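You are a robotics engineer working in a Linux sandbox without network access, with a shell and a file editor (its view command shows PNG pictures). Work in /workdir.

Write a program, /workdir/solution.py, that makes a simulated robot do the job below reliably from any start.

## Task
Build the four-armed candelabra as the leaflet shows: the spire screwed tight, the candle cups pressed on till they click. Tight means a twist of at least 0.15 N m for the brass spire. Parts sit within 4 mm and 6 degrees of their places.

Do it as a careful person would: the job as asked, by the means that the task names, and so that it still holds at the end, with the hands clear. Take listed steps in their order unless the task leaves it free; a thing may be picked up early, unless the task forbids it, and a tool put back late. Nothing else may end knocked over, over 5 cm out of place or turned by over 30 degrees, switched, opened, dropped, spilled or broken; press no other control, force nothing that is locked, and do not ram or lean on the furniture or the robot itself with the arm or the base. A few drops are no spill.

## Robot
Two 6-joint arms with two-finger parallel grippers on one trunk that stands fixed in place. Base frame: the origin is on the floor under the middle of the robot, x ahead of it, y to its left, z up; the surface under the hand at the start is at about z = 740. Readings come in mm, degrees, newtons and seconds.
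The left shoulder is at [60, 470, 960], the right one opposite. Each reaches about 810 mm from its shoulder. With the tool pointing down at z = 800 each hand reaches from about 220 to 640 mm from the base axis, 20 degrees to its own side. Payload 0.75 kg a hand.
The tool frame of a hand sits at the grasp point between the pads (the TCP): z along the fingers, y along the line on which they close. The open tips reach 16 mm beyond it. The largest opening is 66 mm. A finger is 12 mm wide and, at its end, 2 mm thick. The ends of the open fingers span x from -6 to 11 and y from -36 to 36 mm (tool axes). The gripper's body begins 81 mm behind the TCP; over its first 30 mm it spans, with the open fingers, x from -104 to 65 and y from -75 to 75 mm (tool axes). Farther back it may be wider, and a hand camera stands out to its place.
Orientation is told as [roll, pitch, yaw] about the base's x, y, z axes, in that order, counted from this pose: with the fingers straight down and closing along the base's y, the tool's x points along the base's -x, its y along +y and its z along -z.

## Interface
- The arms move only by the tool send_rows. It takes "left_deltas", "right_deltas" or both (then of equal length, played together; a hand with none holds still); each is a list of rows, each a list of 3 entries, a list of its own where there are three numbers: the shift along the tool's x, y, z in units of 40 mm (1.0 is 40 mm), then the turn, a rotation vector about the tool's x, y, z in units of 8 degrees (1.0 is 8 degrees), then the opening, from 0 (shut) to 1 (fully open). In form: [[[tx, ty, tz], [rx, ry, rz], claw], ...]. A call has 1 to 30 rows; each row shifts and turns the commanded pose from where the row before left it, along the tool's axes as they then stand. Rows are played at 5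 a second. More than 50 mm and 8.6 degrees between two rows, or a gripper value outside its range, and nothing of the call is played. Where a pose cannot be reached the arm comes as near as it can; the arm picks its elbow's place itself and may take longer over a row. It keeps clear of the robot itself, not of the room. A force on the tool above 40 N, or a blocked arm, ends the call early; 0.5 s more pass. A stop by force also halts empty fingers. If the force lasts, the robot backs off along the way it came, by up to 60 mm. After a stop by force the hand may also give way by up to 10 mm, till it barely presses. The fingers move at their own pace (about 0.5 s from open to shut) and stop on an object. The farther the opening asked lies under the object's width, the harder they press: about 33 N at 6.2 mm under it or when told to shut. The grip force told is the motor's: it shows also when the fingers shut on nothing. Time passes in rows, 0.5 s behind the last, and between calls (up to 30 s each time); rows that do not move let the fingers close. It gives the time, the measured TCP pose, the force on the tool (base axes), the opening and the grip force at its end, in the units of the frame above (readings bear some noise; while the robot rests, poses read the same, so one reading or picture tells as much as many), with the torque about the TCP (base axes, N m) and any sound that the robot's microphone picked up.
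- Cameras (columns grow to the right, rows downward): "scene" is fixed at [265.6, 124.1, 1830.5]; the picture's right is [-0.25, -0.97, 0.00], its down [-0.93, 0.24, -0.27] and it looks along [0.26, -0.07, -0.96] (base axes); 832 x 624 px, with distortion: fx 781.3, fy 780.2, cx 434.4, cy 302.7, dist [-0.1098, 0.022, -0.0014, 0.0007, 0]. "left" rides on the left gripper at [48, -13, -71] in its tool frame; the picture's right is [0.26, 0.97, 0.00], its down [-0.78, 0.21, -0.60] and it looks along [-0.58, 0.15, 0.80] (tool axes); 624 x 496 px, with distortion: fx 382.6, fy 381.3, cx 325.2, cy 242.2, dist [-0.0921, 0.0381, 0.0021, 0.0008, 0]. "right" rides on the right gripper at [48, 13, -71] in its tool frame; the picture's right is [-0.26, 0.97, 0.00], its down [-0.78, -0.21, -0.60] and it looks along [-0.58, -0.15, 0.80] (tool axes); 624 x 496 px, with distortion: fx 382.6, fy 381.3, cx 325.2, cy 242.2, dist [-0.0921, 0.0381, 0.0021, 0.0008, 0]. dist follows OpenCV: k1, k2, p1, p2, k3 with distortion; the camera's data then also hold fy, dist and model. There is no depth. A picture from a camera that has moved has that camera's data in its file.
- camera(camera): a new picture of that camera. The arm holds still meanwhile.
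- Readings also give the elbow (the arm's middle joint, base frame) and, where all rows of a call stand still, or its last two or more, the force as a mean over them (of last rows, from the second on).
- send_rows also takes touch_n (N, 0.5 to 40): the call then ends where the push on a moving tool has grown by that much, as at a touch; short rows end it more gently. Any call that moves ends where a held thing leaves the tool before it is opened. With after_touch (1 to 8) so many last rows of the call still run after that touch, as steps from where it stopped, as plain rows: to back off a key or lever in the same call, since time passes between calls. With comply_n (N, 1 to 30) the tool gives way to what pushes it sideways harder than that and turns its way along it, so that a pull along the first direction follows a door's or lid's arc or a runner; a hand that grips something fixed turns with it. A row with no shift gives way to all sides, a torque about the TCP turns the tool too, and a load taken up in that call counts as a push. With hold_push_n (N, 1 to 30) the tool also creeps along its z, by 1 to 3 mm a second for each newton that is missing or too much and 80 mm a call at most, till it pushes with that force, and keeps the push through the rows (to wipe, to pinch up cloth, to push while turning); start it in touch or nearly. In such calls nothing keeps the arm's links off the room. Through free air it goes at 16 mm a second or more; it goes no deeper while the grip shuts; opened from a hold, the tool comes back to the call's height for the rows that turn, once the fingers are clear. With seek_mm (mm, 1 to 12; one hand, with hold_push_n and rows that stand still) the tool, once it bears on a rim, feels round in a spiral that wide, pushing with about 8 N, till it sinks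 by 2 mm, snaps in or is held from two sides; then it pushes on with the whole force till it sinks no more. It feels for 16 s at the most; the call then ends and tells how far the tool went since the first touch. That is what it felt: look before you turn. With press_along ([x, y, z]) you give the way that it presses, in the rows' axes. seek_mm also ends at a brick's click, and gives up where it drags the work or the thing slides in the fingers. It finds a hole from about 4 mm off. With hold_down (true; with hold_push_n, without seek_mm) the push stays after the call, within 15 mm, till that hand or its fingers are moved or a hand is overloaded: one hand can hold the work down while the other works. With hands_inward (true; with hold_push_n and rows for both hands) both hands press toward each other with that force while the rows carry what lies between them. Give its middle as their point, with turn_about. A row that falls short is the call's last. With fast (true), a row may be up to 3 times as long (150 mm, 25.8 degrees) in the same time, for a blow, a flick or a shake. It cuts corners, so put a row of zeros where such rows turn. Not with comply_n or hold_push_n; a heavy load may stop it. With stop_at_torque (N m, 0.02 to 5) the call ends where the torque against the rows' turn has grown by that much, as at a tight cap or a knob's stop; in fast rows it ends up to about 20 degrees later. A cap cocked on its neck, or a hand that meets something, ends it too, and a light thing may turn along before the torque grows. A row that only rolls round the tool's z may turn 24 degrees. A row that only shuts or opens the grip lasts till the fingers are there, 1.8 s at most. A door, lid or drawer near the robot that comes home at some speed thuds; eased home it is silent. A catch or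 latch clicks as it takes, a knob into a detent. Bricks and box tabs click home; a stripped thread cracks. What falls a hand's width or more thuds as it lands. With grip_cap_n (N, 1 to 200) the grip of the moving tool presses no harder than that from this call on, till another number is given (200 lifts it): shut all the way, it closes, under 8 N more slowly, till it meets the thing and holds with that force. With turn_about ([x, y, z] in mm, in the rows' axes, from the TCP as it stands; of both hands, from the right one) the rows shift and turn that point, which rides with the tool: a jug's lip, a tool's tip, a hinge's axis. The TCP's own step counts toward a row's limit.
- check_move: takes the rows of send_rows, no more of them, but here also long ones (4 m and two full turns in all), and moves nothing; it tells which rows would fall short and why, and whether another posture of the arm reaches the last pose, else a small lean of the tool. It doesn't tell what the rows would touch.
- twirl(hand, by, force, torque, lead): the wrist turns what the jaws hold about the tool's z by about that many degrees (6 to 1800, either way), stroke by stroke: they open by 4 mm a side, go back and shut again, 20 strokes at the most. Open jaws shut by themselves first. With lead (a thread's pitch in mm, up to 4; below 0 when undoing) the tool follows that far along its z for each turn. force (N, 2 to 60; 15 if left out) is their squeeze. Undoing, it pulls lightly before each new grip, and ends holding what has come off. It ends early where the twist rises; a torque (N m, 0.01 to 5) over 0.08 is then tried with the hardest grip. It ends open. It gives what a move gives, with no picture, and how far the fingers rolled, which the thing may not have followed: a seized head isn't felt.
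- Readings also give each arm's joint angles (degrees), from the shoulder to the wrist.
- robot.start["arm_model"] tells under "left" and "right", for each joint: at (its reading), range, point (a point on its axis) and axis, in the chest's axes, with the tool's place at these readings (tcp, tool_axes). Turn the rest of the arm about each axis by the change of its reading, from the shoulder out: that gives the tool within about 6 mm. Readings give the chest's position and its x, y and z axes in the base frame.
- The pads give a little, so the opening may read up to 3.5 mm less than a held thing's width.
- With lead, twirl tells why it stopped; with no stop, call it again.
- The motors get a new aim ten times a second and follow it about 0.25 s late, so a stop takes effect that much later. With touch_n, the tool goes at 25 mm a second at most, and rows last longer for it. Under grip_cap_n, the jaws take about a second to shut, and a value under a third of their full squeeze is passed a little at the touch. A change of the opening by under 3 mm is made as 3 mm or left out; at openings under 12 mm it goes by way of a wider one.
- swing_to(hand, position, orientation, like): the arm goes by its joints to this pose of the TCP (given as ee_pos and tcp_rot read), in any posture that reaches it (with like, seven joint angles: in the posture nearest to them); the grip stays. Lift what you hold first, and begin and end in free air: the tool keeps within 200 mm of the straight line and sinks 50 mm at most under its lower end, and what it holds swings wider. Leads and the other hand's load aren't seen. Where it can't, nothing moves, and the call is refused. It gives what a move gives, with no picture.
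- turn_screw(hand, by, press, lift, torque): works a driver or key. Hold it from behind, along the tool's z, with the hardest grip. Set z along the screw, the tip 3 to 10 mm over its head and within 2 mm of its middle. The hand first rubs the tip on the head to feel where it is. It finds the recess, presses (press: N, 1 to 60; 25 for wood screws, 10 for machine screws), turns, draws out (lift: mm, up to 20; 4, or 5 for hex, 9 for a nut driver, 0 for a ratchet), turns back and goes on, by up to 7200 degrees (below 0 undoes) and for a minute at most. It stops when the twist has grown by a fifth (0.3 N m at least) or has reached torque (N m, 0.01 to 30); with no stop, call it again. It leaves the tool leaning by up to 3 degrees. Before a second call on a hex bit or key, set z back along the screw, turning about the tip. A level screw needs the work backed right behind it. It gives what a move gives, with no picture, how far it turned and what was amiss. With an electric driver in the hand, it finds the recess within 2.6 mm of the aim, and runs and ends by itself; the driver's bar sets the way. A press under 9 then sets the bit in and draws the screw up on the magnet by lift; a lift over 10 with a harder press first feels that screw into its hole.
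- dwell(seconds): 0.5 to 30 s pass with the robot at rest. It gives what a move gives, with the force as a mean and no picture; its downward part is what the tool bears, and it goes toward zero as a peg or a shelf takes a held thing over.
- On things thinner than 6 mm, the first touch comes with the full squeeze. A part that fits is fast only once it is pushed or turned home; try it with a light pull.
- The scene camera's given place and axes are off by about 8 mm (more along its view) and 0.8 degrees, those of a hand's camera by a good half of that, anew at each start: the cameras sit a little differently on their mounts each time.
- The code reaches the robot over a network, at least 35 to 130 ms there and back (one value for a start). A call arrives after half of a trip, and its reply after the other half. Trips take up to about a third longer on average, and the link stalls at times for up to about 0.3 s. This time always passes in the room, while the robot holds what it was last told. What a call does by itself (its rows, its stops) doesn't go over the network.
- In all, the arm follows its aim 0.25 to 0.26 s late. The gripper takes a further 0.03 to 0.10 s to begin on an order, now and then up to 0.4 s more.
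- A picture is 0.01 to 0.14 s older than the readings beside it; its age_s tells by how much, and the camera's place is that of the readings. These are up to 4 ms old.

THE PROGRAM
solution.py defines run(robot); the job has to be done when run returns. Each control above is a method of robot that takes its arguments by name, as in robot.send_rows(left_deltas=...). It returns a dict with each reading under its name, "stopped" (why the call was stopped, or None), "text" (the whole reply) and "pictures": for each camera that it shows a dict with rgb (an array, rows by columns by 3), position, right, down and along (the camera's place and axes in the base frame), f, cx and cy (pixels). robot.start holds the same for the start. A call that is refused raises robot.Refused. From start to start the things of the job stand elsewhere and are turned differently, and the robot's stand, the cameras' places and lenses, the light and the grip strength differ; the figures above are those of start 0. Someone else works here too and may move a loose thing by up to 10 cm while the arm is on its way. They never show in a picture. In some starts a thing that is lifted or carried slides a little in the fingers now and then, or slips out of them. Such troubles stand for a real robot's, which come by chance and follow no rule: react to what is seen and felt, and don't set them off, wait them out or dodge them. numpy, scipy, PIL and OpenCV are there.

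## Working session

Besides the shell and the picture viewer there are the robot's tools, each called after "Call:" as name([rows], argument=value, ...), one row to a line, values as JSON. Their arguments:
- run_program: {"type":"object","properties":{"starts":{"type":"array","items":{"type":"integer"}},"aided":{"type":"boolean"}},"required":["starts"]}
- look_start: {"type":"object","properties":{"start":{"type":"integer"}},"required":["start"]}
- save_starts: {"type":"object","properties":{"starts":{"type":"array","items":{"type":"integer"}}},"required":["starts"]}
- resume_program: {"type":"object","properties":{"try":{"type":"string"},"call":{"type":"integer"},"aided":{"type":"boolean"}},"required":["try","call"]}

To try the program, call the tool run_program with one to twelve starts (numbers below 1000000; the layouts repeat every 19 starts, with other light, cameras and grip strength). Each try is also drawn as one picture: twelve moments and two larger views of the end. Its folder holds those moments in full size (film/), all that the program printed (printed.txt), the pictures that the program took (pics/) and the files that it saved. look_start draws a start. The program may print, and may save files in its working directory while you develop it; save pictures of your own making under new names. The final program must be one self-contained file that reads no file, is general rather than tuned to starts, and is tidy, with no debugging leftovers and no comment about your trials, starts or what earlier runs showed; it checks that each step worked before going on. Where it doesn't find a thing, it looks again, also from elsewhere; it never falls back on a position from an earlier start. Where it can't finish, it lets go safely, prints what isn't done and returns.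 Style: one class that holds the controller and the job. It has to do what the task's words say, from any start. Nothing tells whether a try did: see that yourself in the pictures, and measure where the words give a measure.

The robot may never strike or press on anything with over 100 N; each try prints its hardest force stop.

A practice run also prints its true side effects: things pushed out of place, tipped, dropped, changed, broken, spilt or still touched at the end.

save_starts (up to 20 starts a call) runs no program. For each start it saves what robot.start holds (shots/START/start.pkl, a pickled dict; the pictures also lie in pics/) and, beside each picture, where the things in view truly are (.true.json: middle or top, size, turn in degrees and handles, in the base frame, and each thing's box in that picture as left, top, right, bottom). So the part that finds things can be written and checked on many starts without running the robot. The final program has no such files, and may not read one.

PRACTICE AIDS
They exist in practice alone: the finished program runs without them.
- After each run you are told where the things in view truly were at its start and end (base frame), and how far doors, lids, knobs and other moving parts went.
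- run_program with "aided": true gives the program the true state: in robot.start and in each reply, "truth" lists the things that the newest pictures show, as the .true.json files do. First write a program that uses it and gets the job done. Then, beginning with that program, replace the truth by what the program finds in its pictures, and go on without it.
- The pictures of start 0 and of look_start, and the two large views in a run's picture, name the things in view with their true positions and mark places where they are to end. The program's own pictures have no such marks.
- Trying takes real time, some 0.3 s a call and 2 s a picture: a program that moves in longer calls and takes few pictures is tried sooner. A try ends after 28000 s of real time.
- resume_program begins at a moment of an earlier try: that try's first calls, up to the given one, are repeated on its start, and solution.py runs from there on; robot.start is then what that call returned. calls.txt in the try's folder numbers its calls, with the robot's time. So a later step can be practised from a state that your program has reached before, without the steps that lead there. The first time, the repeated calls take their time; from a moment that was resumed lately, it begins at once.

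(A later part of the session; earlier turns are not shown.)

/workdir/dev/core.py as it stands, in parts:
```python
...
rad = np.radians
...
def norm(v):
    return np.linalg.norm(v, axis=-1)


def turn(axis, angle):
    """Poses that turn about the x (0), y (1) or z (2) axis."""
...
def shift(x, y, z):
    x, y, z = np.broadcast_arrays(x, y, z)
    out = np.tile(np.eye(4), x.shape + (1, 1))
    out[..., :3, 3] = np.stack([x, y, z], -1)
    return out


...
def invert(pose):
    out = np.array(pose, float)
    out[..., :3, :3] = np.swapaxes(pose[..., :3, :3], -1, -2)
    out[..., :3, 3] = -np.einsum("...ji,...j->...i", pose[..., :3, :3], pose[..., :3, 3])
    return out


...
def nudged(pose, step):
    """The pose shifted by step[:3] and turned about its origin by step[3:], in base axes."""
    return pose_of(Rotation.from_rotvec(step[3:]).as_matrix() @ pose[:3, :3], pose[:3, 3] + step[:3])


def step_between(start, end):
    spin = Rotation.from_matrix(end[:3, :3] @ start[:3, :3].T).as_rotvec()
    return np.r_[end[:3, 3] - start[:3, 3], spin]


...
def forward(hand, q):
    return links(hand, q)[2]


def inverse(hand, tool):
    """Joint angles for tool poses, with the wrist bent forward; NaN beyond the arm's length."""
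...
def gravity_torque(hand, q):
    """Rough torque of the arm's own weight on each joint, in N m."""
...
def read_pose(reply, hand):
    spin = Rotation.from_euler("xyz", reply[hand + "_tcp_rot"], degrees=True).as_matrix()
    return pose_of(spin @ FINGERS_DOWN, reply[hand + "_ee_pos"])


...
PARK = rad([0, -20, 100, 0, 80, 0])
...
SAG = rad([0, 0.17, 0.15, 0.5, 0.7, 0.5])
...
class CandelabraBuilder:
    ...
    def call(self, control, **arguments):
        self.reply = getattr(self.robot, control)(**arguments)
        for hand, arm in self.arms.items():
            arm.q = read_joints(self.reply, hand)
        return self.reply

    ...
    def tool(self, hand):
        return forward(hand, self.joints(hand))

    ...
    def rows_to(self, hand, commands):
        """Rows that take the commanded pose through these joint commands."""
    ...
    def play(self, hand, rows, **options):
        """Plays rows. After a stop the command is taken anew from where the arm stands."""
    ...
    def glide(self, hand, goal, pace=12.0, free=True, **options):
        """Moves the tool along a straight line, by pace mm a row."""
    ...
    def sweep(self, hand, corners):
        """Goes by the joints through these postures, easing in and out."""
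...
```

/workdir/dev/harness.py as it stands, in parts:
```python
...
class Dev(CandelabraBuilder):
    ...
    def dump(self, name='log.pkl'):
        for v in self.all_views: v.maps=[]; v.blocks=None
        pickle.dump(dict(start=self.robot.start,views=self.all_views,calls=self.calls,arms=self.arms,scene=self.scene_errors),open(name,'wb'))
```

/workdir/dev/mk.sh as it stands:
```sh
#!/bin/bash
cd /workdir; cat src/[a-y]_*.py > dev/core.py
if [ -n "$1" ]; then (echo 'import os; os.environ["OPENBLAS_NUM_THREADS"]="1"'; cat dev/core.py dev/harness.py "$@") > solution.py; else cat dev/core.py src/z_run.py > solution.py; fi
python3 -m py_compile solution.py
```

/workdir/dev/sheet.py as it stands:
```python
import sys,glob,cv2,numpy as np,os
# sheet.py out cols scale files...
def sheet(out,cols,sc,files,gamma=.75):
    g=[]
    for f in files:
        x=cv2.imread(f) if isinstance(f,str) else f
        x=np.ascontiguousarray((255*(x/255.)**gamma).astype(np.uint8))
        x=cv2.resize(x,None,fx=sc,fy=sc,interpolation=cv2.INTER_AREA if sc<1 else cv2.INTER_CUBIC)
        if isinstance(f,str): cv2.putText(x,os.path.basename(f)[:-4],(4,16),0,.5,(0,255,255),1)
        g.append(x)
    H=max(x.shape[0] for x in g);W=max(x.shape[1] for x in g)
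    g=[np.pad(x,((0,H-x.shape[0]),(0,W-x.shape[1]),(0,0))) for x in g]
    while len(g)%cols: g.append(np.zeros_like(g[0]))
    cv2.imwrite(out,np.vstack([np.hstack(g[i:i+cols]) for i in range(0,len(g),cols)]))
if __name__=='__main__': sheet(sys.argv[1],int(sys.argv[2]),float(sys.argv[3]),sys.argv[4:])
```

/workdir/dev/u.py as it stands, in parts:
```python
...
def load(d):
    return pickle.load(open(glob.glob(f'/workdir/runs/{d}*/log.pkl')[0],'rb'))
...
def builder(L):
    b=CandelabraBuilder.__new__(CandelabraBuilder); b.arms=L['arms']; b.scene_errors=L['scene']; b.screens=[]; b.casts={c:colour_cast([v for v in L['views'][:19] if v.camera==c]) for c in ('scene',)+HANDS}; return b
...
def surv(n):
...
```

```bash
cd /workdir && (timeout 550 python3 dev/p1.py 325,10,0 20 21 22 23 24 25 26 >/tmp/a & timeout 550 python3 dev/p1.py 325,10,45  20 21 22 23 24 25 26 >/tmp/b; wait); cat /tmp/a /tmp/b
```

```text
20:  fo:L88 st:L26 hu:L55 kn:R44 sp:R43>R010 ar:L22 L17 L54>L11 L54>L11 pa:R22 R22 R11 R11 cu:R44 R08 R17 L44>L44 45s -0
21:  fo:R88 st:L66 hu:L65 kn:L11 sp:L28 ar:L22 L33 L36>L11 L10>L36>L11 pa:R22 R22 R11 R11 cu:R53 R35 R44 L44>L44 36s 1
22:  fo:R99 st:L55 hu:L22 kn:L11 sp:L37 ar:L22 L24 L27>L11 L22(5)>L36>L11 pa:R22 R22 R11 R11 cu:R53 R210 R44>R44 NONE 39s -17
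23:  fo:L67 st:L66 hu:L55 kn:L22 sp:L210 ar:L22 L33 L27 NONE pa:R22 R22 R11 R00 cu:L35 R410 R24>R44 L42>L53 29s -16
24:  fo:R88 st:L66 hu:L55 kn:L22 sp:NONE ar:L22 L33 L27>L11 L44>L11 pa:R22 R22 R11 R11 cu:R53 R17 R38 R34>R44 26s -12
25:  fo:R99 st:L46 hu:L55 kn:R55 sp:NONE ar:L22 L45 L27 L22(5)>L36>L11 pa:R22 R22 R11 R00 cu:R33 R08 R53 L55(5)>L53 29s -17
26:  fo:R88 st:L55 hu:L44 kn:L22 sp:R45 ar:L17>L22 L27 L20 L08>L11 pa:R22 R22 R11 R11 cu:R23 R17 R35 L43>L53 30s -0
20:  fo:L66 st:L26 hu:L55 kn:R44 sp:R43>R010 ar:L22 L54>L11 L17 L54>L44 pa:R55 R22 R11 R11 cu:R26 R33>R53 R29 L43>L53 48s -2
21:  fo:R66 st:L66 hu:L65 kn:L11 sp:L28 ar:L22 L36>L11 L33 L10>L27>L00 pa:R55 R22 R11 R11 cu:R53 R44 R44 L44>L53 38s -1
22:  fo:R66 st:L55 hu:L55 kn:L11 sp:L37 ar:L22 L24>L11 L08 L55(5)>L36>L00 pa:R55 R22 R11 R00 cu:R35 R44>R53 R210 NONE 32s -18
23:  fo:L56 st:L66 hu:L55 kn:L22 sp:L210 ar:L22 L11 L26>L11 NONE pa:R55 R22 R22 R00 cu:L35 R24>R53 R410 L42>L53 29s -17
24:  fo:R66 st:L66 hu:L55 kn:L22 sp:NONE ar:L22 L11 L27 L27>L11 pa:R55 R22 R11 R00 cu:R26 R44 R38 R34>R44 26s -12
25:  fo:L55 st:L46 hu:L55 kn:R55 sp:NONE ar:L22 L35>L11 L45 L22(5)>L36>L00 pa:R44 R22 R11 R00 cu:R33 R53 R08 L55(6)>L44 39s -19
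26:  fo:R66 st:L55 hu:L44 kn:L22 sp:R45 ar:L08 L20 L09 L26>L11 pa:R55 R22 R11 R00 cu:R23 R53 R35 L43>L53 32s 1
```

```bash
cd /workdir && ls runs | tr '\n' ' '; head -5 runs/$(ls runs | tail -1)/calls.txt; ls runs/$(ls runs | tail -1) runs/$(ls runs | tail -1)/pics | head -20; cat > /tmp/t.py <<'EOF'
import sys; sys.path.insert(0,'/workdir/dev')
from u import *
L,b=surv(20)
for v in L['views'][1:8]:
    h=v.camera; print(step_between(forward(h,v.motors[h])@b.arms[h].mount,v.told)*[1,1,1,57,57,57])
print(L['calls'][3][2])
EOF
python3 /tmp/t.py; cat dev/exp3.py; grep -n "gap\|claw" runs/00[45]*/printed.txt | head
```

```text
002_start1 003_start0 004_start6 005_start6 006_start6 007_start0 007_start1 007_start2 008_start3 009_start6 010_start19 010_start20 010_start21 010_start22 010_start23 010_start24 010_start25 010_start26 010_start27 010_start28 011_start29 011_start30 011_start31 011_start32 011_start33 011_start34 011_start35 011_start36 011_start37 1 3.0 s send_rows
2 5.5 s send_rows
3 5.5 s camera
4 7.3 s send_rows
5 7.3 s camera
runs/011_start37:
calls.txt
film
film.png
log.pkl
pics
printed.txt
solution.py

runs/011_start37/pics:
000_left.json
000_left.png
000_right.json
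000_right.png
000_scene.json
000_scene.png
004_scene.json
004_scene.png
006_left.json
006_left.png
[-0.1 -0.5  0.   0.   0.   0. ]
[ 0.7  1.2  0.4 -0.   0.   0.2]
[ 0.6  1.1  0.2  0.1 -0.1  0.1]
[ 0.5  0.4  0.2  0.1 -0.   0. ]
[ 0.2  0.1  0.3  0.  -0.1 -0. ]
[-0.9  0.9 -0.2  0.1 -0.1  0.1]
[-1.   1.2  0.2  0.2 -0.   0. ]
Dev.setup=lambda self: None
def look(b,h,eye,target,up=(0,0,-1),off=0):
    cam=facing(np.array(target,float)-eye,np.cross(np.array(target,float)-eye,up),eye)@turn(0,-rad(off))
    return inverse(h,cam@invert(b.mount(h)),1)
def run(robot):
    b=Dev(robot)
    try:
        views=[]
        b.sweep('left',[PARK]); b.sweep('right',[PARK]); views.append(b.snap('scene'))
        for h in HANDS:
            for q in SURVEY: b.sweep(h,[q]); views.append(b.snap(h))
            b.sweep(h,[PARK])
        t=time.time(); r=b.calibrate(views); print('calib',time.time()-t,r.sightings)
        T=shift(420,-150,1020)@turn(1,np.pi); q=inverse('right',T,1)
        ql=look(b,'left',np.array([225,-25,1060.]),[420,-150,1060],off=12); print(np.degrees(q),np.degrees(ql))
        b.sweep('left',[ql])
        for a in range(-165,166,30):
            q[5]=rad(a); b.sweep('right',[q]); b.snap('left')
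        b.arms['right'].opening=0
        for a in (120,75,30,-15):
            q[5]=rad(a); b.sweep('right',[q]); b.snap('left')
        for o in (0,10,20,33,50,66):
            b.arms['right'].opening=o; b.play('right',b.rows_to('right',[b.arms['right'].command]*4)); b.snap('right'); print(o,b.gap('right'),b.reply['right_grip_force'])
        b.snap('scene')
    finally: b.dump()Traceback (most recent call last):
  File "/tmp/t.py", line 6, in <module>
    print(L['calls'][3][2])
          ~~~~~~~~~~^^^
TypeError: 'NoneType' object is not subscriptable
```

```bash
cd /workdir && cat > /tmp/t.py <<'EOF'
import sys; sys.path.insert(0,'/workdir/dev')
from u import *
np.set_printoptions(precision=2)
L=load('010_start20'); b=builder(L)
for v in L['views'][1:19:2]:
    h=v.camera; d=step_between(forward(h,v.motors[h])@b.arms[h].mount,v.told)*[1,1,1,57,57,57]
    print(h,d, np.degrees(inverse(h,v.told@invert(b.arms[h].mount))-v.motors[h]))
C=L['calls']
for i in (0,1,2,11,12,13): print(i,C[i][2]['time_s'],C[i][2]['left_ee_pos'],C[i][2]['right_ee_pos'])
print(C[3][2]); print(open(glob.glob('runs/010_start20/pics/006_left.json')[0]).read())
EOF
python3 /tmp/t.py; cat runs/009_start6/printed.txt | tail -8
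```

```text
left [-0.08 -0.52  0.02  0.05  0.04  0.04] [ 0.09  0.04 -0.04 -0.01  0.03  0.14]
left [ 0.63  1.1   0.18  0.06 -0.1   0.07] [-0.12  0.12 -0.17  0.03  0.01 -0.11]
left [ 0.19  0.09  0.33  0.03 -0.07 -0.01] [-0.01  0.   -0.08 -0.08  0.05  0.01]
left [-0.97  1.16  0.15  0.18 -0.04  0.02] [-0.   -0.42  0.76 -0.12 -0.18  0.17]
left [-0.49  1.16 -0.22  0.09 -0.13  0.07] [-0.02 -0.14  0.3  -0.13  0.07  0.16]
right [-0.89 -1.31 -0.39  0.19 -0.03 -0.09] [-0.34 -0.07  0.23  0.18  0.27 -0.22]
right [ 0.17 -0.76 -0.27  0.05 -0.03 -0.06] [-0.08 -0.07  0.2   0.06 -0.12 -0.13]
right [-1.17 -0.16 -0.43  0.12 -0.09  0.01] [ 0.05 -0.76  1.5  -0.03 -0.81  0.38]
right [-1.36 -0.16 -0.44  0.11 -0.06 -0.  ] [ 0.17 -0.08  0.23 -0.07  0.03  0.33]
0 2.8 [378.6, 469.6, 1126.1] [321.3, -147.2, 1026.3]
1 5.5 [378.2, 469.6, 1125.7] [377.7, -469.5, 1126.1]
2 7.3 [318.7, 333.1, 1028.2] [377.5, -469.6, 1125.8]
11 36.8 [379.6, 468.0, 1129.3] [376.1, -470.6, 1125.0]
12 38.6 [379.9, 468.3, 1130.6] [321.4, -334.3, 1034.7]
13 43.1 [380.1, 468.4, 1131.5] [407.6, -390.8, 1073.8]
{'stopped': None, 'time_s': 11.8, 'left_ee_pos': [406.7, 391.1, 1075.0], 'left_tcp_rot': [-16.7, 68.0, 110.7], 'left_wrist_force': [6.8, 2.0, 0.4], 'left_ft_torque': [0.12, -0.05, -0.17], 'left_finger_gap': 66.0, 'left_grip_force': 0.1, 'left_joint angles': [-16.2, -18.0, 0.0, 131.0, 77.5, 62.2, 67.7], 'left_elbow': [24.9, 460.0, 1264.2], 'right_ee_pos': [377.0, -469.7, 1125.4], 'right_tcp_rot': [-0.2, -19.8, 0.0], 'right_wrist_force': [5.0, -0.5, 2.8], 'right_ft_torque': [0.05, 0.09, -0.07], 'right_finger_gap': 66.0, 'right_grip_force': 0.0, 'right_joint angles': [0.3, -19.9, 0.0, 100.1, -0.3, 80.0, 0.3], 'right_elbow': [13.9, -470.0, 1262.0], "left joints allow a turn about the tool's z of": [240.0, -100.0], 'chest position':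 [-0.2, -0.0, 960.1], 'chest axes': [[1.0, 0.0, 0.0], [0.0, 1.0, 0.0], [0.0, 0.0, 1.0]]}
{"position": [285.5, 335.3, 1108.0], "right": [-0.1149, 0.9908, -0.0714], "down": [0.9049, 0.1341, 0.404], "along": [0.4099, -0.0182, -0.912], "f": 382.6, "cx": 325.2, "cy": 242.2, "fy": 381.3, "dist": [-0.0921, 0.0381, 0.0021, 0.0008, 0], "model": "radial", "age_s": 0.031}
calib 14.454181432723999 [477 122 128 195 165 439 318 183 268 253 130 198 255 185 535 436 154 214 219]
[41.63 25.28 62.07 -0.   92.65 41.63] [ 79.05  19.39  81.41 -66.5   45.82  66.55]
0 0.0 25.8
10 10.1 0.1
20 19.9 0.0
33 33.1 0.0
50 50.0 0.0
66 65.9 0.2
```

```bash
cd /workdir && cat > dev/exp5.py <<'EOF'
Dev.setup=lambda self: None
def run(robot):
    b=Dev(robot); h='right'; arm=b.arms[h]
    def off(T): return step_between(T,b.tool(h))[:3]
    def watch(T,label,n=(0.5,0.5,1,3,5)):
        s=label+' '+str(off(T))
        for d in n: b.call('dwell',seconds=d); s+=' '+str(off(T))
        print(s)
    def relax():
        b.play(h,b.rows_to(h,[arm.q-SAG*gravity_torque(h,arm.q)]))
    try:
        b.sweep('left',[PARK]); b.sweep('right',[PARK])
        Ts=[shift(325,10,990)@turn(2,rad(60))@turn(1,np.pi-rad(20)),shift(325,-90,920)@turn(2,rad(40))@turn(1,np.pi-rad(60)),shift(500,-250,830)@turn(2,rad(20))@turn(1,np.pi)]
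        for T in Ts:
            b.sweep(h,[inverse(h,T)]); watch(T,'sweep')
            b.sweep(h,[inverse(h,shift(-30,-30,50)@T)]); b.sweep(h,[inverse(h,T)]); b.call('dwell',seconds=.5); relax(); watch(T,'relax')
            for d in ((1,0,0),(0,1,0),(-.5,0,0),(0,-.5,0),(0,0,-1),(2,-2,0)):
                G=shift(*d)@b.tool(h); b.glide(h,G,free=False); s=f'{d} {off(G)}'; b.call('dwell',seconds=.5); s+=str(off(G)); relax(); s+=str(off(G)); b.call('dwell',seconds=3); print(s,off(G))
    finally: b.dump()
EOF
dev/mk.sh dev/exp5.py
```

```text
(no output)
```

Call:
run_program(starts=[7], aided=true)

```text
start 7: the program ran to its end; ended at 216 s after 119 calls; force stops 0; side effects: none; picture: runs/012_start7/film.png
truly, at the start (base frame, mm): candelabra foot middle [507.0, -108.0, 845.0], turned 171.0 degrees; baluster stem middle [441.0, 325.0, 773.0], turned -162.0 degrees; four-way hub middle [606.0, 181.0, 772.0], turned -45.0 degrees; copper knop middle [540.0, 77.0, 769.0], turned -91.0 degrees; scroll arm middle [507.0, 269.0, 781.0], turned 79.0 degrees; drip pan middle [451.0, -244.0, 765.0], turned -90.0 degrees; scroll arm middle [614.0, 312.0, 757.0], turned 72.0 degrees; drip pan middle [451.0, -334.0, 765.0], turned -90.0 degrees; scroll arm middle [483.0, 54.0, 760.0], turned 160.0 degrees; drip pan middle [536.0, -244.0, 765.0], turned -90.0 degrees; scroll arm middle [402.0, 128.0, 755.0], turned -12.0 degrees; drip pan middle [536.0, -334.0, 765.0], turned -90.0 degrees; brass spire middle [613.0, -97.0, 763.0], turned 74.0 degrees; candle cup middle [613.0, 21.0, 765.0], turned 146.0 degrees; candle cup middle [596.0, -311.0, 765.0], turned 114.0 degrees; candle cup middle [573.0, -428.0, 758.0], turned -104.0 degrees
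truly, at the end (base frame, mm): candelabra foot middle [507.0, -108.0, 845.0], turned 171.0 degrees; baluster stem middle [441.0, 325.0, 773.0], turned -162.0 degrees; four-way hub middle [606.0, 181.0, 772.0], turned -45.0 degrees; copper knop middle [540.0, 77.0, 769.0], turned -91.0 degrees; scroll arm middle [507.0, 269.0, 781.0], turned 79.0 degrees; drip pan middle [451.0, -244.0, 765.0], turned -90.0 degrees; scroll arm middle [614.0, 312.0, 757.0], turned 72.0 degrees; drip pan middle [451.0, -334.0, 765.0], turned -90.0 degrees; scroll arm middle [483.0, 54.0, 760.0], turned 160.0 degrees; drip pan middle [536.0, -244.0, 765.0], turned -90.0 degrees; scroll arm middle [402.0, 128.0, 755.0], turned -12.0 degrees; drip pan middle [536.0, -334.0, 765.0], turned -90.0 degrees; brass spire middle [613.0, -97.0, 763.0], turned 74.0 degrees; candle cup middle [613.0, 21.0, 765.0], turned 146.0 degrees; candle cup middle [596.0, -311.0, 765.0], turned 114.0 degrees; candle cup middle [573.0, -428.0, 758.0], turned -104.0 degrees
sweep [-0.98  0.04 -2.39] [-0.7   0.39 -2.09] [-0.69  0.51 -1.98] [-0.71  0.79 -1.9 ] [-0.4   1.69 -1.79] [-0.52  2.09 -1.88]
relax [-0.37  0.8  -0.99] [-0.37  0.8  -0.99] [-0.37  0.8  -0.89] [-0.37  0.8  -0.89] [-0.37  0.8  -0.89] [-0.39  0.89 -0.8 ]
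(1, 0, 0) [-0.3   0.73  0.21][-0.12  0.71  0.3 ][-0.41  0.19  0.19] [-0.22  0.48  0.7 ]
(0, 1, 0) [-0.89 -0.16 -0.18][-1.    0.35 -0.19][-1.2   0.03 -0.28] [-1.19  0.15 -0.08]
(-0.5, 0, 0) [-0.41  0.47  0.2 ][-0.71  1.29  0.69][-1.11  0.78  0.49] [-1.11  0.97  0.76]
(0, -0.5, 0) [ 0.58 -0.38  0.34][ 1.   -0.68  0.44][ 0.63 -0.97  0.43] [ 0.72 -0.98  0.62]
(0, 0, -1) [-0.99  0.18 -0.22][-1.01  0.08 -0.62][-0.91 -0.39 -1.39] [-0.92 -0.34 -1.09]
(2, -2, 0) [ 0.13 -0.74 -0.01][ 0.33 -1.09  0.  ][ 0.23 -1.96 -0.1 ] [ 0.32 -1.67  0.19]
sweep [-0.26 -0.38  0.48] [-0.78 -0.4   0.31] [-0.6  -0.4   0.41] [-0.81 -0.47  0.3 ] [-1.28 -0.68  0.01] [-1.8  -0.79  0.12]
relax [ 0.6  -0.81 -1.68] [ 0.7  -1.01 -1.68] [ 0.7  -1.01 -1.68] [ 0.7  -1.01 -1.68] [ 0.61 -1.   -1.68] [ 0.61 -1.   -1.68]
(1, 0, 0) [ 0.67 -0.6  -0.17][ 0.79 -0.38 -0.08][ 0.87 -0.38  0.01] [ 0.9  -0.49 -0.09]
(0, 1, 0) [ 0.2  -0.7   0.49][ 0.29 -0.52  0.68][-0.08  0.1   1.08] [ 0.49 -0.72  0.58]
(-0.5, 0, 0) [ 0.12 -0.81 -1.38][-0.33 -0.31 -1.18][-1.19  0.09 -1.7 ] [-1.12 -0.07 -1.69]
(0, -0.5, 0) [ 1.7  -0.82  0.88][ 1.75 -1.01  0.9 ][1.44 0.38 1.89] [ 1.45 -0.05  1.6 ]
(0, 0, -1) [-0.12  0.01  0.01][-0.61  0.4  -0.3 ][-1.48  0.44 -1.01] [-1.41  0.37 -1.  ]
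(2, -2, 0) [ 1.46 -0.26 -0.1 ][ 1.38 -0.43 -0.11][ 1.61 -0.23  0.48] [ 1.6  -0.42  0.18]
sweep [ 0.2  -0.41 -0.69] [-0.08 -0.1  -0.58] [ 0.11 -0.1  -0.61] [ 0.44  0.02 -0.5 ] [ 0.96  0.05 -0.37] [ 1.49  0.08 -0.39]
relax [ 0.98 -2.11 -0.87] [ 0.98 -2.11 -0.78] [ 0.98 -2.11 -0.78] [ 1.07 -2.2  -0.68] [ 1.11 -2.18 -0.59] [ 1.21 -2.2  -0.49]
(1, 0, 0) [-0.65 -0.5   0.1 ][-0.43 -0.59  0.2 ][-0.35 -0.6   0.2 ] [-0.43 -0.68  0.2 ]
(0, 1, 0) [-1.92  0.67  0.31][-1.76  0.89  0.42][-2.37  0.59  0.42] [-2.28  0.67  0.61]
(-0.5, 0, 0) [0.67 0.53 0.28][0.54 0.61 0.37][0.73 0.82 0.4 ] [0.46 0.63 0.41]
(0, -0.5, 0) [-0.24  0.1  -0.01][-0.23  0.01  0.08][-0.07  0.09  0.19] [-0.15 -0.    0.19]
(0, 0, -1) [0.6  1.08 1.16][0.51 0.99 0.87][0.61 0.51 0.21] [0.52 0.52 0.21]
(2, -2, 0) [-1.45  0.14  0.09][-0.82  0.37 -0.04][-0.82  0.37 -0.04] [-1.02  0.37 -0.01]
```

```bash
cd /workdir && cat > /tmp/t.py <<'EOF'
import sys; sys.path.insert(0,'/workdir/dev')
from u import *
L=load('012'); C=L['calls']; h='right'
q=np.array([c[3][h][0] for c in C]); u=np.array([c[3][h][1] for c in C]); t=np.array([c[2]['time_s'] for c in C])
e=np.degrees(u+SAG*gravity_torque(h,q)-q)*100; dq=np.degrees(np.diff(q,axis=0,prepend=q[:1]))*100; du=np.degrees(np.diff(u,axis=0,prepend=u[:1]))*100
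print(gravity_torque(h,q[[5,45,85]]),np.degrees(q[[5,45,85]]))
for i in list(range(2,41))+list(range(41,80)):
    print(f'{i:3d} {C[i][0][:2]} {t[i]-t[i-1]:.1f} |'+'|'.join(f'{np.clip(du[i,j],-999,999):4.0f} {np.clip(dq[i,j],-999,999):4.0f} {e[i,j]:3.0f}'.replace('   0 ','   . ') for j in range(6)))
EOF
python3 /tmp/t.py
```

```text
[[ 0.   7.3  3.7  0.   0.3 -0. ]
 [ 0.   4.8  2.8  0.1 -0.5  0. ]
 [ 0.   7.6  3.1  0.   0.1  0. ]] [[  61.4   25.3   70.4   -0.6   64.4    1.4]
 [  63.9    8.6  131.  -128.8   26.6  144.3]
 [  26.4   36.3   80.9    0.2   62.6    6.2]]
  2 se 3.5 | 999  999  13| 999  999  66|-999 -999 -66| -53  -42   3|-999 -999   3| 157  120  -1
  3 dw 1.1 |   .   -1  14|   .    5  62|   .  -12 -54|   .   -0   3|   .    1   2|   .   -0  -0
  4 dw 1.1 |   .    .  13|   .   -1  62|   .   -0 -54|   .    .   3|   .   -3   6|   .    .  -1
  5 dw 1.5 |   .    2  12|   .    .  62|   .   -1 -54|   .   -0   4|   .   -7  12|   .   -4   3
  6 dw 3.6 |   .    2  10|   .    9  54|   .  -12 -41|   .    .   3|   .  -13  25|   .    1   3
  7 dw 5.5 |   .    3   7|   .    6  48|   .   -7 -34|   .   -1   4|   .    .  25|   .    2   1
  8 se 1.2 | 142  109  40|-999 -951 -80| 549  492  24| -44  -38  -1| 472  442  55| 157  140  18
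  9 se 1.1 |-198 -120 -39| 999  915  80|-567 -451 -92|  60   48  10|-468 -431  18|-199 -162 -19
 10 dw 1.0 |   .   -0 -38|   .   13  68|   .  -20 -72|   .    2   8|   .   -2  20|   .   -6 -14
 11 se 0.8 |  38   -0   0| -68   -0   0|  72    2  -2|  -8   -0   0| -20   -6   6|  14   -0   0
 12 dw 1.0 |   .    .   0|   .    .   0|   .    .  -2|   .    .   0|   .    .   6|   .    .   0
 13 dw 1.1 |   .    .   0|   .   -1   1|   .   -0  -1|   .   -0   0|   .    .   6|   .   -0   0
 14 dw 1.5 |   .    .   0|   .    .   1|   .    .  -1|   .    .   0|   .    .   6|   .    .   0
 15 dw 3.6 |   .    .   0|   .    .   1|   .    .  -1|   .    .   0|   .    .   6|   .    .   0
 16 dw 5.5 |   .    1  -1|   .    .   1|   .   -2   1|   .   -2   2|   .   -0   6|   .    6  -6
 17 se 0.7 | -48   -3 -47|  90   17  74|-109  -30 -78|   .   -1   2|  56    8  54|   .   -1  -5
 18 dw 1.1 |   .   -2 -45|   .    .  73|   .   -2 -77|   .   -0   3|   .   -0  54|   .   -1  -4
 19 se 0.7 |  45   -0   0| -73   -0   0|  77   -2   2|  -3    1  -1| -54   20 -20|   4    5  -5
 20 dw 3.6 |   .   -0   0|   .    5  -5|   .  -18  19|   .   -0  -0|   .   11 -31|   .   -0  -4
 21 se 0.7 |  46   12  34| 104   11  89|-142  -15 -107|   .    .  -1|  98   10  57|   .   -4  -1
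 22 dw 1.1 |   .    4  30|   .    7  81|   .  -11 -96|   .   -1   0|   .    2  55|   .    2  -3
 23 se 0.7 | -30    .  -0| -81    1  -1|  96   -3   3|  -0    .  -0| -55   15 -15|   3    .  -0
 24 dw 3.5 |   .    .  -1|   .    1  -2|   .   -6   9|   .    .  -0|   .    3 -19|   .    .  -0
 25 se 1.0 |  46    4  41| -87    . -89|  23   -4  37|   .   20 -20|   .    5 -24|   .   -2   2
 26 dw 1.0 |   .    7  34|   .   -3 -87|   .    .  36|   .   -1 -20|   .  -18  -6|   .   -1   3
 27 se 0.8 | -34    1  -1|  87   -0  -0| -36   -1   0|  20    .  -0|   6   20 -20|  -3    .  -0
 28 dw 3.5 |   .    1  -2|   .   -2   2|   .   -0   1|   .    .  -1|   .   -5 -15|   .    .  -1
 29 se 0.8 | -40  -16 -26| -96   -6 -88|  39    1  39|   .   18 -19|  28   13  -1|   .   -2   1
 30 dw 1.0 |   .   -6 -20|   .   -1 -87|   .    1  38|   .    1 -20|   .    1  -2|   .    2  -1
 31 se 0.8 |  20    1  -1|  87   -2   2| -38    1  -1|  20    2  -2|   2   12 -12|   1   -5   5
 32 dw 3.5 |   .   -1  -0|   .   -1   3|   .   -2   0|   .   -0  -2|   .    . -12|   .   -0   5
 33 se 0.8 |   .    3  -4|  79    7  75|  40    8  32|   .   20 -23|  13    1  -1|   .    2   3
 34 dw 1.0 |   .   -2  -2|   .    3  72|   .    1  30|   .    4 -27|   .    2  -3|   .   -2   5
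 35 se 0.7 |   2   -3   3| -72    5  -4| -30    4  -4|  27   -1   1|   3    8  -8|  -5   -1   1
 36 dw 3.6 |   .    2   1|   .    .  -5|   .   -6   2|   .   -4   4|   .    5 -13|   .    2  -0
 37 se 0.7 | -73  -48 -23| -97  -24 -78|  50   36  15|  18   44 -22|  21   -3  11| -54  -62   7
 38 dw 1.1 |   .   -6 -17|   .   -5 -73|   .    8   7|   .    6 -29|   .   -4  15|   .    1   6
 39 se 0.7 |  17   -3   3|  73   -3   3|  -7    2  -2|  29   -1   1| -15   22 -22|  -6   -1   1
 40 dw 3.6 |   .    1   3|   .    3  -0|   .   -9   7|   .    .   0|   .    2 -24|   .    .   1
 41 se 4.1 | 332  302  33|-999 -999 -53| 999  999  13|-999 -999   7|-999 -999 -28| 999  999 -22
 42 dw 1.1 |   .    1  31|   .   -3 -50|   .   10   4|   .  -31  37|   .   -3 -25|   .   10 -32
 43 dw 1.0 |   .   -2  34|   .    . -50|   .   -2   5|   .   -1  38|   .   -0 -25|   .   -1 -31
 44 dw 1.6 |   .    3  31|   .   -1 -49|   .    3   2|   .    2  36|   .    2 -27|   .    . -32
 45 dw 3.5 |   .    3  28|   .   -4 -45|   .    7  -6|   .    .  36|   .   -5 -22|   .    1 -33
 46 dw 5.5 |   .    4  24|   .   -8 -38|   .    8 -14|   .   -5  41|   .   -1 -21|   .    6 -39
 47 se 1.4 | 293  299  18|-999 -999 -80| 491  455  28| 999  999  93|-270 -230 -51|-999 -999 -93
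 48 se 1.4 |-372 -301 -53| 999  999  29|-564 -480 -62|-999 -999 -27| 278  258 -41| 999  999  -1
 49 dw 1.1 |   .  -12 -41|   .    3  25|   .   -4 -58|   .  -66  40|   .    1 -42|   .   54 -55
 50 se 0.7 |  41   -2   2| -25   -1   1|  58   -2   2| -40   29 -29|  42   -6   7|  55   -2   2
 51 dw 1.1 |   .    2  -0|   .    .   0|   .    .   2|   .   19 -48|   .    8  -1|   .   -0   2
 52 dw 1.0 |   .    .  -0|   .    .   0|   .    .   2|   .    . -48|   .    .  -1|   .    .   2
 53 dw 1.6 |   .    .  -0|   .    .   0|   .    .   2|   .    . -48|   .    .  -1|   .    .   2
 54 dw 3.5 |   .    1  -1|   .   -1   1|   .    1   1|   .    . -49|   .    .  -1|   .    .   2
 55 dw 5.5 |   .    .  -1|   .    .   1|   .    .   1|   .    . -49|   .    .  -1|   .    .   2
 56 se 0.8 | -69  -41 -29|  34    2  32| -72   -2 -69|   .  -83  34| -60  -30 -31|   .    9  -7
 57 dw 1.0 |   .   -1 -28|   .    2  30|   .   -4 -65|   .   -6  41|   .   -2 -30|   .    2 -10
 58 se 0.8 |  28   -1   1| -30   -0   0|  65   -0   0| -41   -3   3|  30    1  -1|  10    6  -6
 59 dw 3.5 |   .    .   1|   .    1  -0|   .    1  -1|   .    3   0|   .    2  -3|   .    2  -8
 60 se 0.8 |  26    2  25|  41   -1  43| -80  -10 -70|  56   28  28|   .   -2  -1| -55   -2 -61
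 61 dw 1.0 |   .   -0  25|   .    .  42|   .   -4 -67|   .   -0  28|   .   -0  -0|   .   -0 -61
 62 se 0.8 | -25    2  -2| -42    .  -0|  67    5  -5| -28  -67  67|   .    8  -8|  61   64 -64
 63 dw 3.6 |   .   -4   3|   .    1  -1|   .   -4  -1|   .   69  -2|   .   -6  -2|   .  -22 -41
 64 se 0.7 |  24    3  24| -70    2 -73|  30    1  28|  45   82 -39| -34  -21 -14|   .  -57  16
 65 dw 1.1 |   .    .  23|   .   -2 -71|   .    5  23|   .  -55  16|   .   -3 -11|   .   28 -12
 66 se 0.7 | -23    .  -0|  71   -1   1| -23    3  -3| -16  -27  27|  11  -27  27|  12   40 -40
 67 dw 3.6 |   .   -4   3|   .   -3   5|   .   -0  -2|   .    7  19|   .   -9  36|   .  -10 -30
 68 se 0.7 | -61  -20 -37| -78   -8 -66|  36    9  24| -58  -18 -21|   .   27   9|   .  -30  -1
 69 dw 1.1 |   .   -0 -37|   .   -0 -66|   .    5  20|   .   -9 -11|   .    8   1|   .    2  -3
 70 se 0.7 |  37   -1   1|  66    .  -0| -20   -3   3|  11 -103 103|  -1    3  -3|   3  106 -106
 71 dw 3.5 |   .   -0   1|   .    1  -1|   .    8  -6|   .   -6 109|   .   10 -13|   .    4 -110
 72 se 0.9 |   .   -3   3|  46   11  34|  34    .  28|-167  -13 -45| -14   -8 -19| 144    7  27
 73 dw 1.0 |   .   -1   4|   .    2  32|   .    2  26|   .  -36  -9|   .  -12  -7|   .   12  15
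 74 se 0.8 |  -4    .  -0| -32   -3   3| -26    6  -6|   9  -11  11|   7  -28  28| -15    8  -8
 75 dw 3.5 |   .   -2   2|   .   -1   4|   .    .  -6|   .   -2  13|   .   -2  30|   .    .  -8
 76 se 0.8 |-107  -80 -25| -83   -9 -71|  49    .  43|-134  -91 -31|-102  -59 -12|  69   29  31
 77 dw 1.0 |   .    . -25|   .   -2 -68|   .    4  39|   .   -1 -30|   .    1 -13|   .   -2  33
 78 se 0.8 |  25   -0   0|  68   -0   0| -39    2  -2|  30  -35  35|  13   19 -20| -33   54 -54
 79 dw 3.6 |   .   -1   1|   .   -0   0|   .   -1  -2|   .   19  17|   .   -9 -10|   .  -21 -32
```

```bash
cd /workdir && cat > /tmp/t.py <<'EOF'
import sys; sys.path.insert(0,'/workdir/dev')
from u import *
np.set_printoptions(precision=2)
L=load('012'); C=L['calls']; h='right'
for i in list(range(17,28))+list(range(60,74)):
    r=C[i][2]; raw=np.delete(r['right_joint angles'],2)
    print(i,r['right_joint angles'],np.degrees(C[i][3][h][0])-raw,r['right_ee_pos'],r['right_tcp_rot'],step_between(forward(h,rad(raw)),read_pose(r,h))*[1,1,1,57,57,57])
EOF
python3 /tmp/t.py
```

```text
17 [61.3, 25.4, 0.0, 70.1, -0.5, 64.4, 1.2] [ 0.02 -0.02 -0.   -0.   -0.02 -0.01] [325.3, 11.6, 989.4] [-0.1, -20.2, 60.3] [-0.1   0.12  0.24  0.08 -0.05  0.04]
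18 [61.3, 25.4, 0.0, 70.1, -0.5, 64.4, 1.2] [-0.   -0.02 -0.02 -0.01 -0.03 -0.02] [325.5, 11.6, 989.5] [-0.1, -20.2, 60.3] [ 0.1   0.12  0.34  0.08 -0.05  0.04]
19 [61.3, 25.4, 0.0, 70.1, -0.5, 64.6, 1.2] [-0.   -0.02 -0.04 -0.   -0.03  0.02] [325.2, 11.1, 989.4] [-0.1, -20.0, 60.2] [ 0.12  0.19  0.48  0.08 -0.05 -0.05]
20 [61.3, 25.4, 0.0, 69.9, -0.5, 64.7, 1.2] [-0.    0.03 -0.01 -0.   -0.02  0.02] [325.4, 11.4, 989.9] [-0.1, -20.0, 60.2] [ 0.11  0.12 -0.18 -0.01 -0.   -0.05]
21 [61.4, 25.5, 0.0, 69.7, -0.5, 64.8, 1.2] [ 0.02  0.04  0.03 -0.   -0.02 -0.01] [324.5, 12.2, 989.7] [-0.1, -20.0, 60.4] [-0.18  0.04 -0.58 -0.01 -0.    0.05]
22 [61.5, 25.6, 0.0, 69.6, -0.5, 64.8, 1.2] [-0.04  0.01  0.02 -0.01 -0.    0.01] [324.4, 12.7, 989.7] [-0.1, -20.0, 60.4] [ 0.36 -0.3  -0.26 -0.01 -0.   -0.05]
23 [61.5, 25.6, 0.0, 69.6, -0.5, 65.0, 1.2] [-0.04  0.02 -0.01 -0.01 -0.05  0.01] [324.2, 12.4, 989.6] [-0.1, -19.9, 60.4] [ 0.47 -0.02 -0.12  0.08 -0.05 -0.05]
24 [61.5, 25.6, 0.0, 69.5, -0.5, 65.0, 1.2] [-0.04  0.04  0.03 -0.01 -0.02  0.01] [324.2, 12.5, 989.8] [-0.1, -19.9, 60.4] [ 0.29 -0.25 -0.56 -0.01 -0.   -0.05]
25 [61.5, 25.6, 0.0, 69.5, -0.3, 65.1, 1.2] [ 0.01  0.04 -0.01 -0.01 -0.06 -0.02] [323.3, 13.0, 990.0] [0.1, -19.9, 60.4] [ 0.1   0.24 -0.24  0.08 -0.06  0.04]
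26 [61.6, 25.6, 0.0, 69.5, -0.3, 64.9, 1.2] [-0.02  0.01 -0.01 -0.02 -0.04 -0.03] [323.0, 13.8, 990.5] [0.1, -20.1, 60.5] [ 0.34  0.    0.02  0.08 -0.06  0.03]
27 [61.6, 25.6, 0.0, 69.5, -0.3, 65.1, 1.2] [-0.01  0.01 -0.01 -0.01 -0.04 -0.02] [322.6, 13.3, 990.3] [0.1, -19.9, 60.5] [ 0.25  0.08  0.06  0.08 -0.06  0.04]
60 [63.4, 9.0, 0.0, 130.6, -128.9, 26.6, 144.6] [-0.01  0.02  0.02  0.01  0.02  0.01] [327.7, -91.2, 918.7] [0.3, -60.1, 39.3] [ 0.05 -0.22 -0.25  0.   -0.02 -0.04]
61 [63.4, 9.0, 0.0, 130.6, -128.9, 26.6, 144.6] [-0.01  0.02 -0.01  0.    0.01  0.  ] [327.8, -91.0, 918.9] [0.3, -60.1, 39.3] [ 0.15 -0.02 -0.05  0.   -0.02 -0.04]
62 [63.4, 9.0, 0.0, 130.6, -129.6, 26.7, 145.2] [ 0.    0.02  0.04  0.04 -0.01  0.04] [327.4, -90.4, 919.3] [0.6, -60.3, 39.2] [-0.15 -0.24 -0.45  0.02  0.07 -0.07]
63 [63.4, 9.0, 0.0, 130.6, -128.9, 26.6, 145.0] [-0.04  0.03 -0.    0.03  0.03  0.01] [328.0, -91.2, 918.8] [1.0, -60.1, 38.4] [ 0.35 -0.22 -0.15  0.   -0.02 -0.14]
64 [63.4, 9.0, 0.0, 130.6, -128.1, 26.4, 144.4] [-0.01  0.05  0.01  0.04  0.02  0.04] [327.6, -92.0, 917.4] [1.1, -59.7, 38.1] [ 0.07 -0.15 -0.43  0.02  0.03 -0.14]
65 [63.4, 9.0, 0.0, 130.7, -128.6, 26.4, 144.7] [-0.    0.03 -0.05 -0.01 -0.01  0.02] [327.2, -91.5, 917.6] [1.0, -59.8, 38.6] [ 0.15  0.24 -0.01  0.08 -0.    0.04]
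66 [63.4, 9.0, 0.0, 130.7, -128.9, 26.1, 145.1] [-0.    0.02 -0.02  0.02  0.02  0.02] [326.3, -91.1, 917.1] [1.4, -59.6, 38.3] [ 0.11  0.07 -0.01  0.02 -0.01 -0.09]
67 [63.4, 9.0, 0.0, 130.7, -128.8, 26.0, 145.0] [-0.04 -0.01 -0.02 -0.    0.03  0.02] [326.4, -91.3, 917.1] [1.5, -59.6, 38.3] [ 0.41 -0.07  0.31  0.13 -0.06 -0.03]
68 [63.2, 8.9, 0.0, 130.8, -129.0, 26.3, 144.7] [-0.04  0.   -0.03  0.02  0.    0.02] [328.1, -92.6, 918.0] [0.6, -59.8, 39.0] [ 0.38 -0.05  0.14  0.07  0.02 -0.06]
69 [63.1, 8.9, 0.0, 130.8, -129.1, 26.4, 144.7] [ 0.06  0.    0.02  0.02 -0.02  0.05] [328.1, -92.8, 918.0] [0.5, -59.9, 39.1] [-0.47  0.16 -0.19  0.09  0.05  0.03]
70 [63.1, 8.9, 0.0, 130.8, -130.1, 26.4, 145.8] [ 0.05  0.   -0.01 -0.01  0.01  0.  ] [327.8, -91.4, 919.0] [1.0, -60.2, 38.9] [-0.3   0.3   0.04  0.03 -0.06  0.05]
71 [63.1, 8.9, 0.0, 130.9, -130.2, 26.5, 145.8] [ 0.05  0.02 -0.03  0.03  0.01  0.04] [327.8, -91.8, 918.7] [0.9, -60.2, 38.9] [-0.23  0.34  0.03  0.08  0.01 -0.07]
72 [63.1, 9.0, 0.0, 130.9, -130.3, 26.4, 145.9] [ 0.02  0.03 -0.03  0.    0.03  0.01] [327.7, -91.8, 917.7] [0.8, -60.1, 39.1] [-0.01  0.22  0.    0.06 -0.07 -0.03]
73 [63.1, 9.0, 0.0, 130.9, -130.7, 26.3, 146.0] [ 0.02  0.05 -0.01  0.04  0.01  0.03] [327.2, -91.4, 917.4] [0.6, -60.0, 39.5] [-0.08  0.06 -0.35  0.01  0.03 -0.11]
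```

```bash
cd /workdir && cat > dev/exp5.py <<'EOF'
Dev.setup=lambda self: None
def run(robot):
    b=Dev(robot); rng=np.random.default_rng(1)
    Ts=[shift(325,10,990)@turn(2,rad(60))@turn(1,np.pi-rad(20)),shift(325,-90,920)@turn(2,rad(40))@turn(1,np.pi-rad(60)),shift(325,10,950)@turn(2,rad(70))@turn(1,np.pi-rad(45))]
    h='right'; arm=b.arms[h]
    def err(T): return step_between(b.tool(h),T)
    def go(poses,still=2):
        qs=list(inverse(h,np.array(poses))); b.play(h,b.rows_to(h,qs+qs[-1:]*still))
    try:
        b.sweep('left',[PARK]); b.sweep('right',[PARK])
        for k,T in enumerate(Ts):
          for mode in 'ABCDE':
            if (k+ord(mode))%1: continue
            b.sweep(h,[inverse(h,shift(*rng.normal(size=2)*15,40)@T)]); b.sweep(h,[inverse(h,T)]); b.call('dwell',seconds=.5); s=f'{k}{mode} {norm(err(T)[:3]):.1f}:'
            neutral=lambda q: forward(h,q-SAG*gravity_torque(h,q))
            C=forward(h,arm.command) if mode=='B' else neutral(inverse(h,T))
            for i in range(6):
                e=err(T)
                if mode=='A': b.glide(h,T); b.call('dwell',seconds=.5)
                if mode=='B': C=nudged(C,e*[1,1,1,.3,.3,.3]); go([C])
                if mode=='C':
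                    if i: C=nudged(C,e*[1,1,1,.7,.7,.7])
                    q=inverse(h,C); a=rad([.7,1.3,1.1,.4,.4,.4])*[1,1,-1,1,1,1]
                    go([forward(h,q+a*w) for w in (1,1,-.85,-.85,.7,.7,-.55,-.55,.4,.4,-.25,-.25,0)])
                if mode=='D':
                    if i: C=nudged(C,e*[1,1,1,.7,.7,.7])
                    q=inverse(h,C); a=inverse(h,shift(0,0,14)@T)-inverse(h,T); a=np.sign(a)*np.maximum(np.abs(a),rad([1,2.2,2,.8,.8,.8]))
                    go([forward(h,q+a*w) for w in (1,1,1,.6,.3,.1,0)])
                if mode=='E':
                    if i: C=nudged(C,e*[1,1,1,.3,.3,.3])
                    go([C])
                s+=f' {norm(err(T)[:3]):.1f}'
            b.call('dwell',seconds=3); print(s,f'| {norm(err(T)[:3]):.1f} rot {np.degrees(norm(err(T)[3:])):.2f}')
    finally: b.dump()
EOF
dev/mk.sh dev/exp5.py
```

```text
(no output)
```

Call:
run_program(starts=[7,8], aided=true)

```text
start 7: the program ran to its end; ended at 299 s after 170 calls; force stops 0; side effects: none; picture: runs/013_start7/film.png
truly, at the start (base frame, mm): candelabra foot middle [507.0, -108.0, 845.0], turned 171.0 degrees; baluster stem middle [441.0, 325.0, 773.0], turned -162.0 degrees; four-way hub middle [606.0, 181.0, 772.0], turned -45.0 degrees; copper knop middle [540.0, 77.0, 769.0], turned -91.0 degrees; scroll arm middle [507.0, 269.0, 781.0], turned 79.0 degrees; drip pan middle [451.0, -244.0, 765.0], turned -90.0 degrees; scroll arm middle [614.0, 312.0, 757.0], turned 72.0 degrees; drip pan middle [451.0, -334.0, 765.0], turned -90.0 degrees; scroll arm middle [483.0, 54.0, 760.0], turned 160.0 degrees; drip pan middle [536.0, -244.0, 765.0], turned -90.0 degrees; scroll arm middle [402.0, 128.0, 755.0], turned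 -12.0 degrees; drip pan middle [536.0, -334.0, 765.0], turned -90.0 degrees; brass spire middle [613.0, -97.0, 763.0], turned 74.0 degrees; candle cup middle [613.0, 21.0, 765.0], turned 146.0 degrees; candle cup middle [596.0, -311.0, 765.0], turned 114.0 degrees; candle cup middle [573.0, -428.0, 758.0], turned -104.0 degrees
truly, at the end (base frame, mm): candelabra foot middle [507.0, -108.0, 845.0], turned 171.0 degrees; baluster stem middle [441.0, 325.0, 773.0], turned -162.0 degrees; four-way hub middle [606.0, 181.0, 772.0], turned -45.0 degrees; copper knop middle [540.0, 77.0, 769.0], turned -91.0 degrees; scroll arm middle [507.0, 269.0, 781.0], turned 79.0 degrees; drip pan middle [451.0, -244.0, 765.0], turned -90.0 degrees; scroll arm middle [614.0, 312.0, 757.0], turned 72.0 degrees; drip pan middle [451.0, -334.0, 765.0], turned -90.0 degrees; scroll arm middle [483.0, 54.0, 760.0], turned 160.0 degrees; drip pan middle [536.0, -244.0, 765.0], turned -90.0 degrees; scroll arm middle [402.0, 128.0, 755.0], turned -12.0 degrees; drip pan middle [536.0, -334.0, 765.0], turned -90.0 degrees; brass spire middle [613.0, -97.0, 763.0], turned 74.0 degrees; candle cup middle [613.0, 21.0, 765.0], turned 146.0 degrees; candle cup middle [596.0, -311.0, 765.0], turned 114.0 degrees; candle cup middle [573.0, -428.0, 758.0], turned -104.0 degrees
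0A 1.1: 1.2 1.3 0.8 0.7 0.6 1.3 | 1.6 rot 0.34
0B 1.0: 0.4 2.7 3.7 1.4 0.7 0.9 | 1.2 rot 0.39
0C 1.4: 2.3 1.7 2.9 1.3 1.2 1.9 | 1.4 rot 0.39
0D 1.5: 8.9 1.3 1.0 1.2 1.1 0.5 | 2.3 rot 0.23
0E 1.6: 1.7 1.7 1.6 1.7 2.0 6.1 | 5.8 rot 0.42
1A 2.8: 2.8 0.7 0.5 0.6 1.1 0.6 | 0.4 rot 0.31
1B 0.9: 0.7 0.7 2.5 4.4 4.3 1.5 | 0.9 rot 0.67
1C 0.9: 0.6 1.5 0.6 0.8 2.7 2.0 | 2.0 rot 0.21
1D 1.0: 7.5 0.7 0.6 0.7 0.8 0.8 | 1.8 rot 0.33
1E 1.2: 1.0 0.8 1.2 1.3 1.6 1.0 | 1.6 rot 0.39
2A 1.0: 1.1 1.9 2.5 1.7 1.7 1.7 | 1.4 rot 0.41
2B 1.3: 1.2 1.7 2.2 3.0 1.2 1.2 | 1.3 rot 0.39
2C 1.8: 2.3 2.0 2.6 1.5 1.1 2.1 | 2.4 rot 0.34
2D 2.5: 8.3 0.7 1.7 0.8 0.8 1.1 | 2.2 rot 0.15
2E 0.7: 1.6 1.3 0.9 2.2 2.6 3.2 | 2.8 rot 0.36

start 8: the program ran to its end; ended at 310 s after 170 calls; force stops 0; side effects: none; picture: runs/013_start8/film.png
truly, at the start (base frame, mm): candelabra foot middle [408.0, -19.0, 845.0], turned -49.0 degrees; baluster stem middle [658.0, 351.0, 773.0], turned -27.0 degrees; four-way hub middle [562.0, 349.0, 772.0], turned 97.0 degrees; copper knop middle [641.0, 32.0, 769.0], turned -146.0 degrees; scroll arm middle [471.0, 404.0, 748.0], turned -50.0 degrees; drip pan middle [448.0, -192.0, 765.0], turned -89.0 degrees; scroll arm middle [473.0, 273.0, 794.0], turned -179.0 degrees; drip pan middle [449.0, -282.0, 765.0], turned -89.0 degrees; scroll arm middle [355.0, 276.0, 748.0], turned 52.0 degrees; drip pan middle [533.0, -191.0, 765.0], turned -89.0 degrees; scroll arm middle [439.0, 236.0, 760.0], turned -58.0 degrees; drip pan middle [534.0, -281.0, 765.0], turned -89.0 degrees; brass spire middle [575.0, 28.0, 762.0], turned 20.0 degrees; candle cup middle [590.0, -206.0, 764.0], turned -80.0 degrees; candle cup middle [559.0, -112.0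, 765.0], turned -84.0 degrees; candle cup middle [447.0, -384.0, 753.0], turned -65.0 degrees
truly, at the end (base frame, mm): candelabra foot middle [408.0, -19.0, 845.0], turned -49.0 degrees; baluster stem middle [658.0, 351.0, 773.0], turned -27.0 degrees; four-way hub middle [562.0, 349.0, 772.0], turned 97.0 degrees; copper knop middle [641.0, 32.0, 769.0], turned -146.0 degrees; scroll arm middle [471.0, 404.0, 748.0], turned -50.0 degrees; drip pan middle [448.0, -192.0, 765.0], turned -89.0 degrees; scroll arm middle [473.0, 273.0, 794.0], turned -179.0 degrees; drip pan middle [449.0, -282.0, 765.0], turned -89.0 degrees; scroll arm middle [355.0, 276.0, 748.0], turned 52.0 degrees; drip pan middle [533.0, -191.0, 765.0], turned -89.0 degrees; scroll arm middle [439.0, 236.0, 760.0], turned -58.0 degrees; drip pan middle [534.0, -281.0, 765.0], turned -89.0 degrees; brass spire middle [575.0, 28.0, 762.0], turned 20.0 degrees; candle cup middle [590.0, -206.0, 764.0], turned -80.0 degrees; candle cup middle [559.0, -112.0, 765.0], turned -84.0 degrees; candle cup middle [447.0, -384.0, 753.0], turned -65.0 degrees
0A 1.8: 0.6 1.6 2.6 2.1 4.4 1.4 | 1.2 rot 0.33
0B 1.1: 0.9 1.3 1.6 2.1 3.8 1.4 | 1.4 rot 0.66
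0C 1.1: 3.0 2.9 1.0 2.3 1.4 3.0 | 2.1 rot 0.32
0D 0.6: 7.6 0.6 1.5 2.1 2.2 1.1 | 1.8 rot 0.45
0E 3.3: 2.6 2.5 1.6 1.5 1.5 2.9 | 3.2 rot 0.28
1A 1.9: 2.0 1.6 1.2 2.3 2.4 1.0 | 1.5 rot 0.04
1B 2.9: 3.5 5.4 4.9 2.4 3.4 4.6 | 5.0 rot 0.61
1C 0.4: 3.6 1.2 2.8 3.6 3.6 1.5 | 1.2 rot 0.22
1D 2.5: 6.1 1.0 1.6 2.0 0.3 0.8 | 1.5 rot 0.22
1E 1.3: 1.3 2.6 2.9 3.0 1.6 0.9 | 2.0 rot 0.17
2A 2.7: 6.4 0.8 0.4 1.2 0.6 3.2 | 3.2 rot 0.53
2B 2.1: 0.4 0.2 2.1 3.1 2.8 2.4 | 1.7 rot 0.68
2C 5.3: 2.7 0.9 1.3 2.6 1.8 1.6 | 1.6 rot 0.28
2D 3.4: 7.5 1.4 1.2 1.6 2.4 1.1 | 2.0 rot 0.43
2E 2.3: 2.4 2.3 2.9 3.0 2.2 1.3 | 1.1 rot 0.51
```

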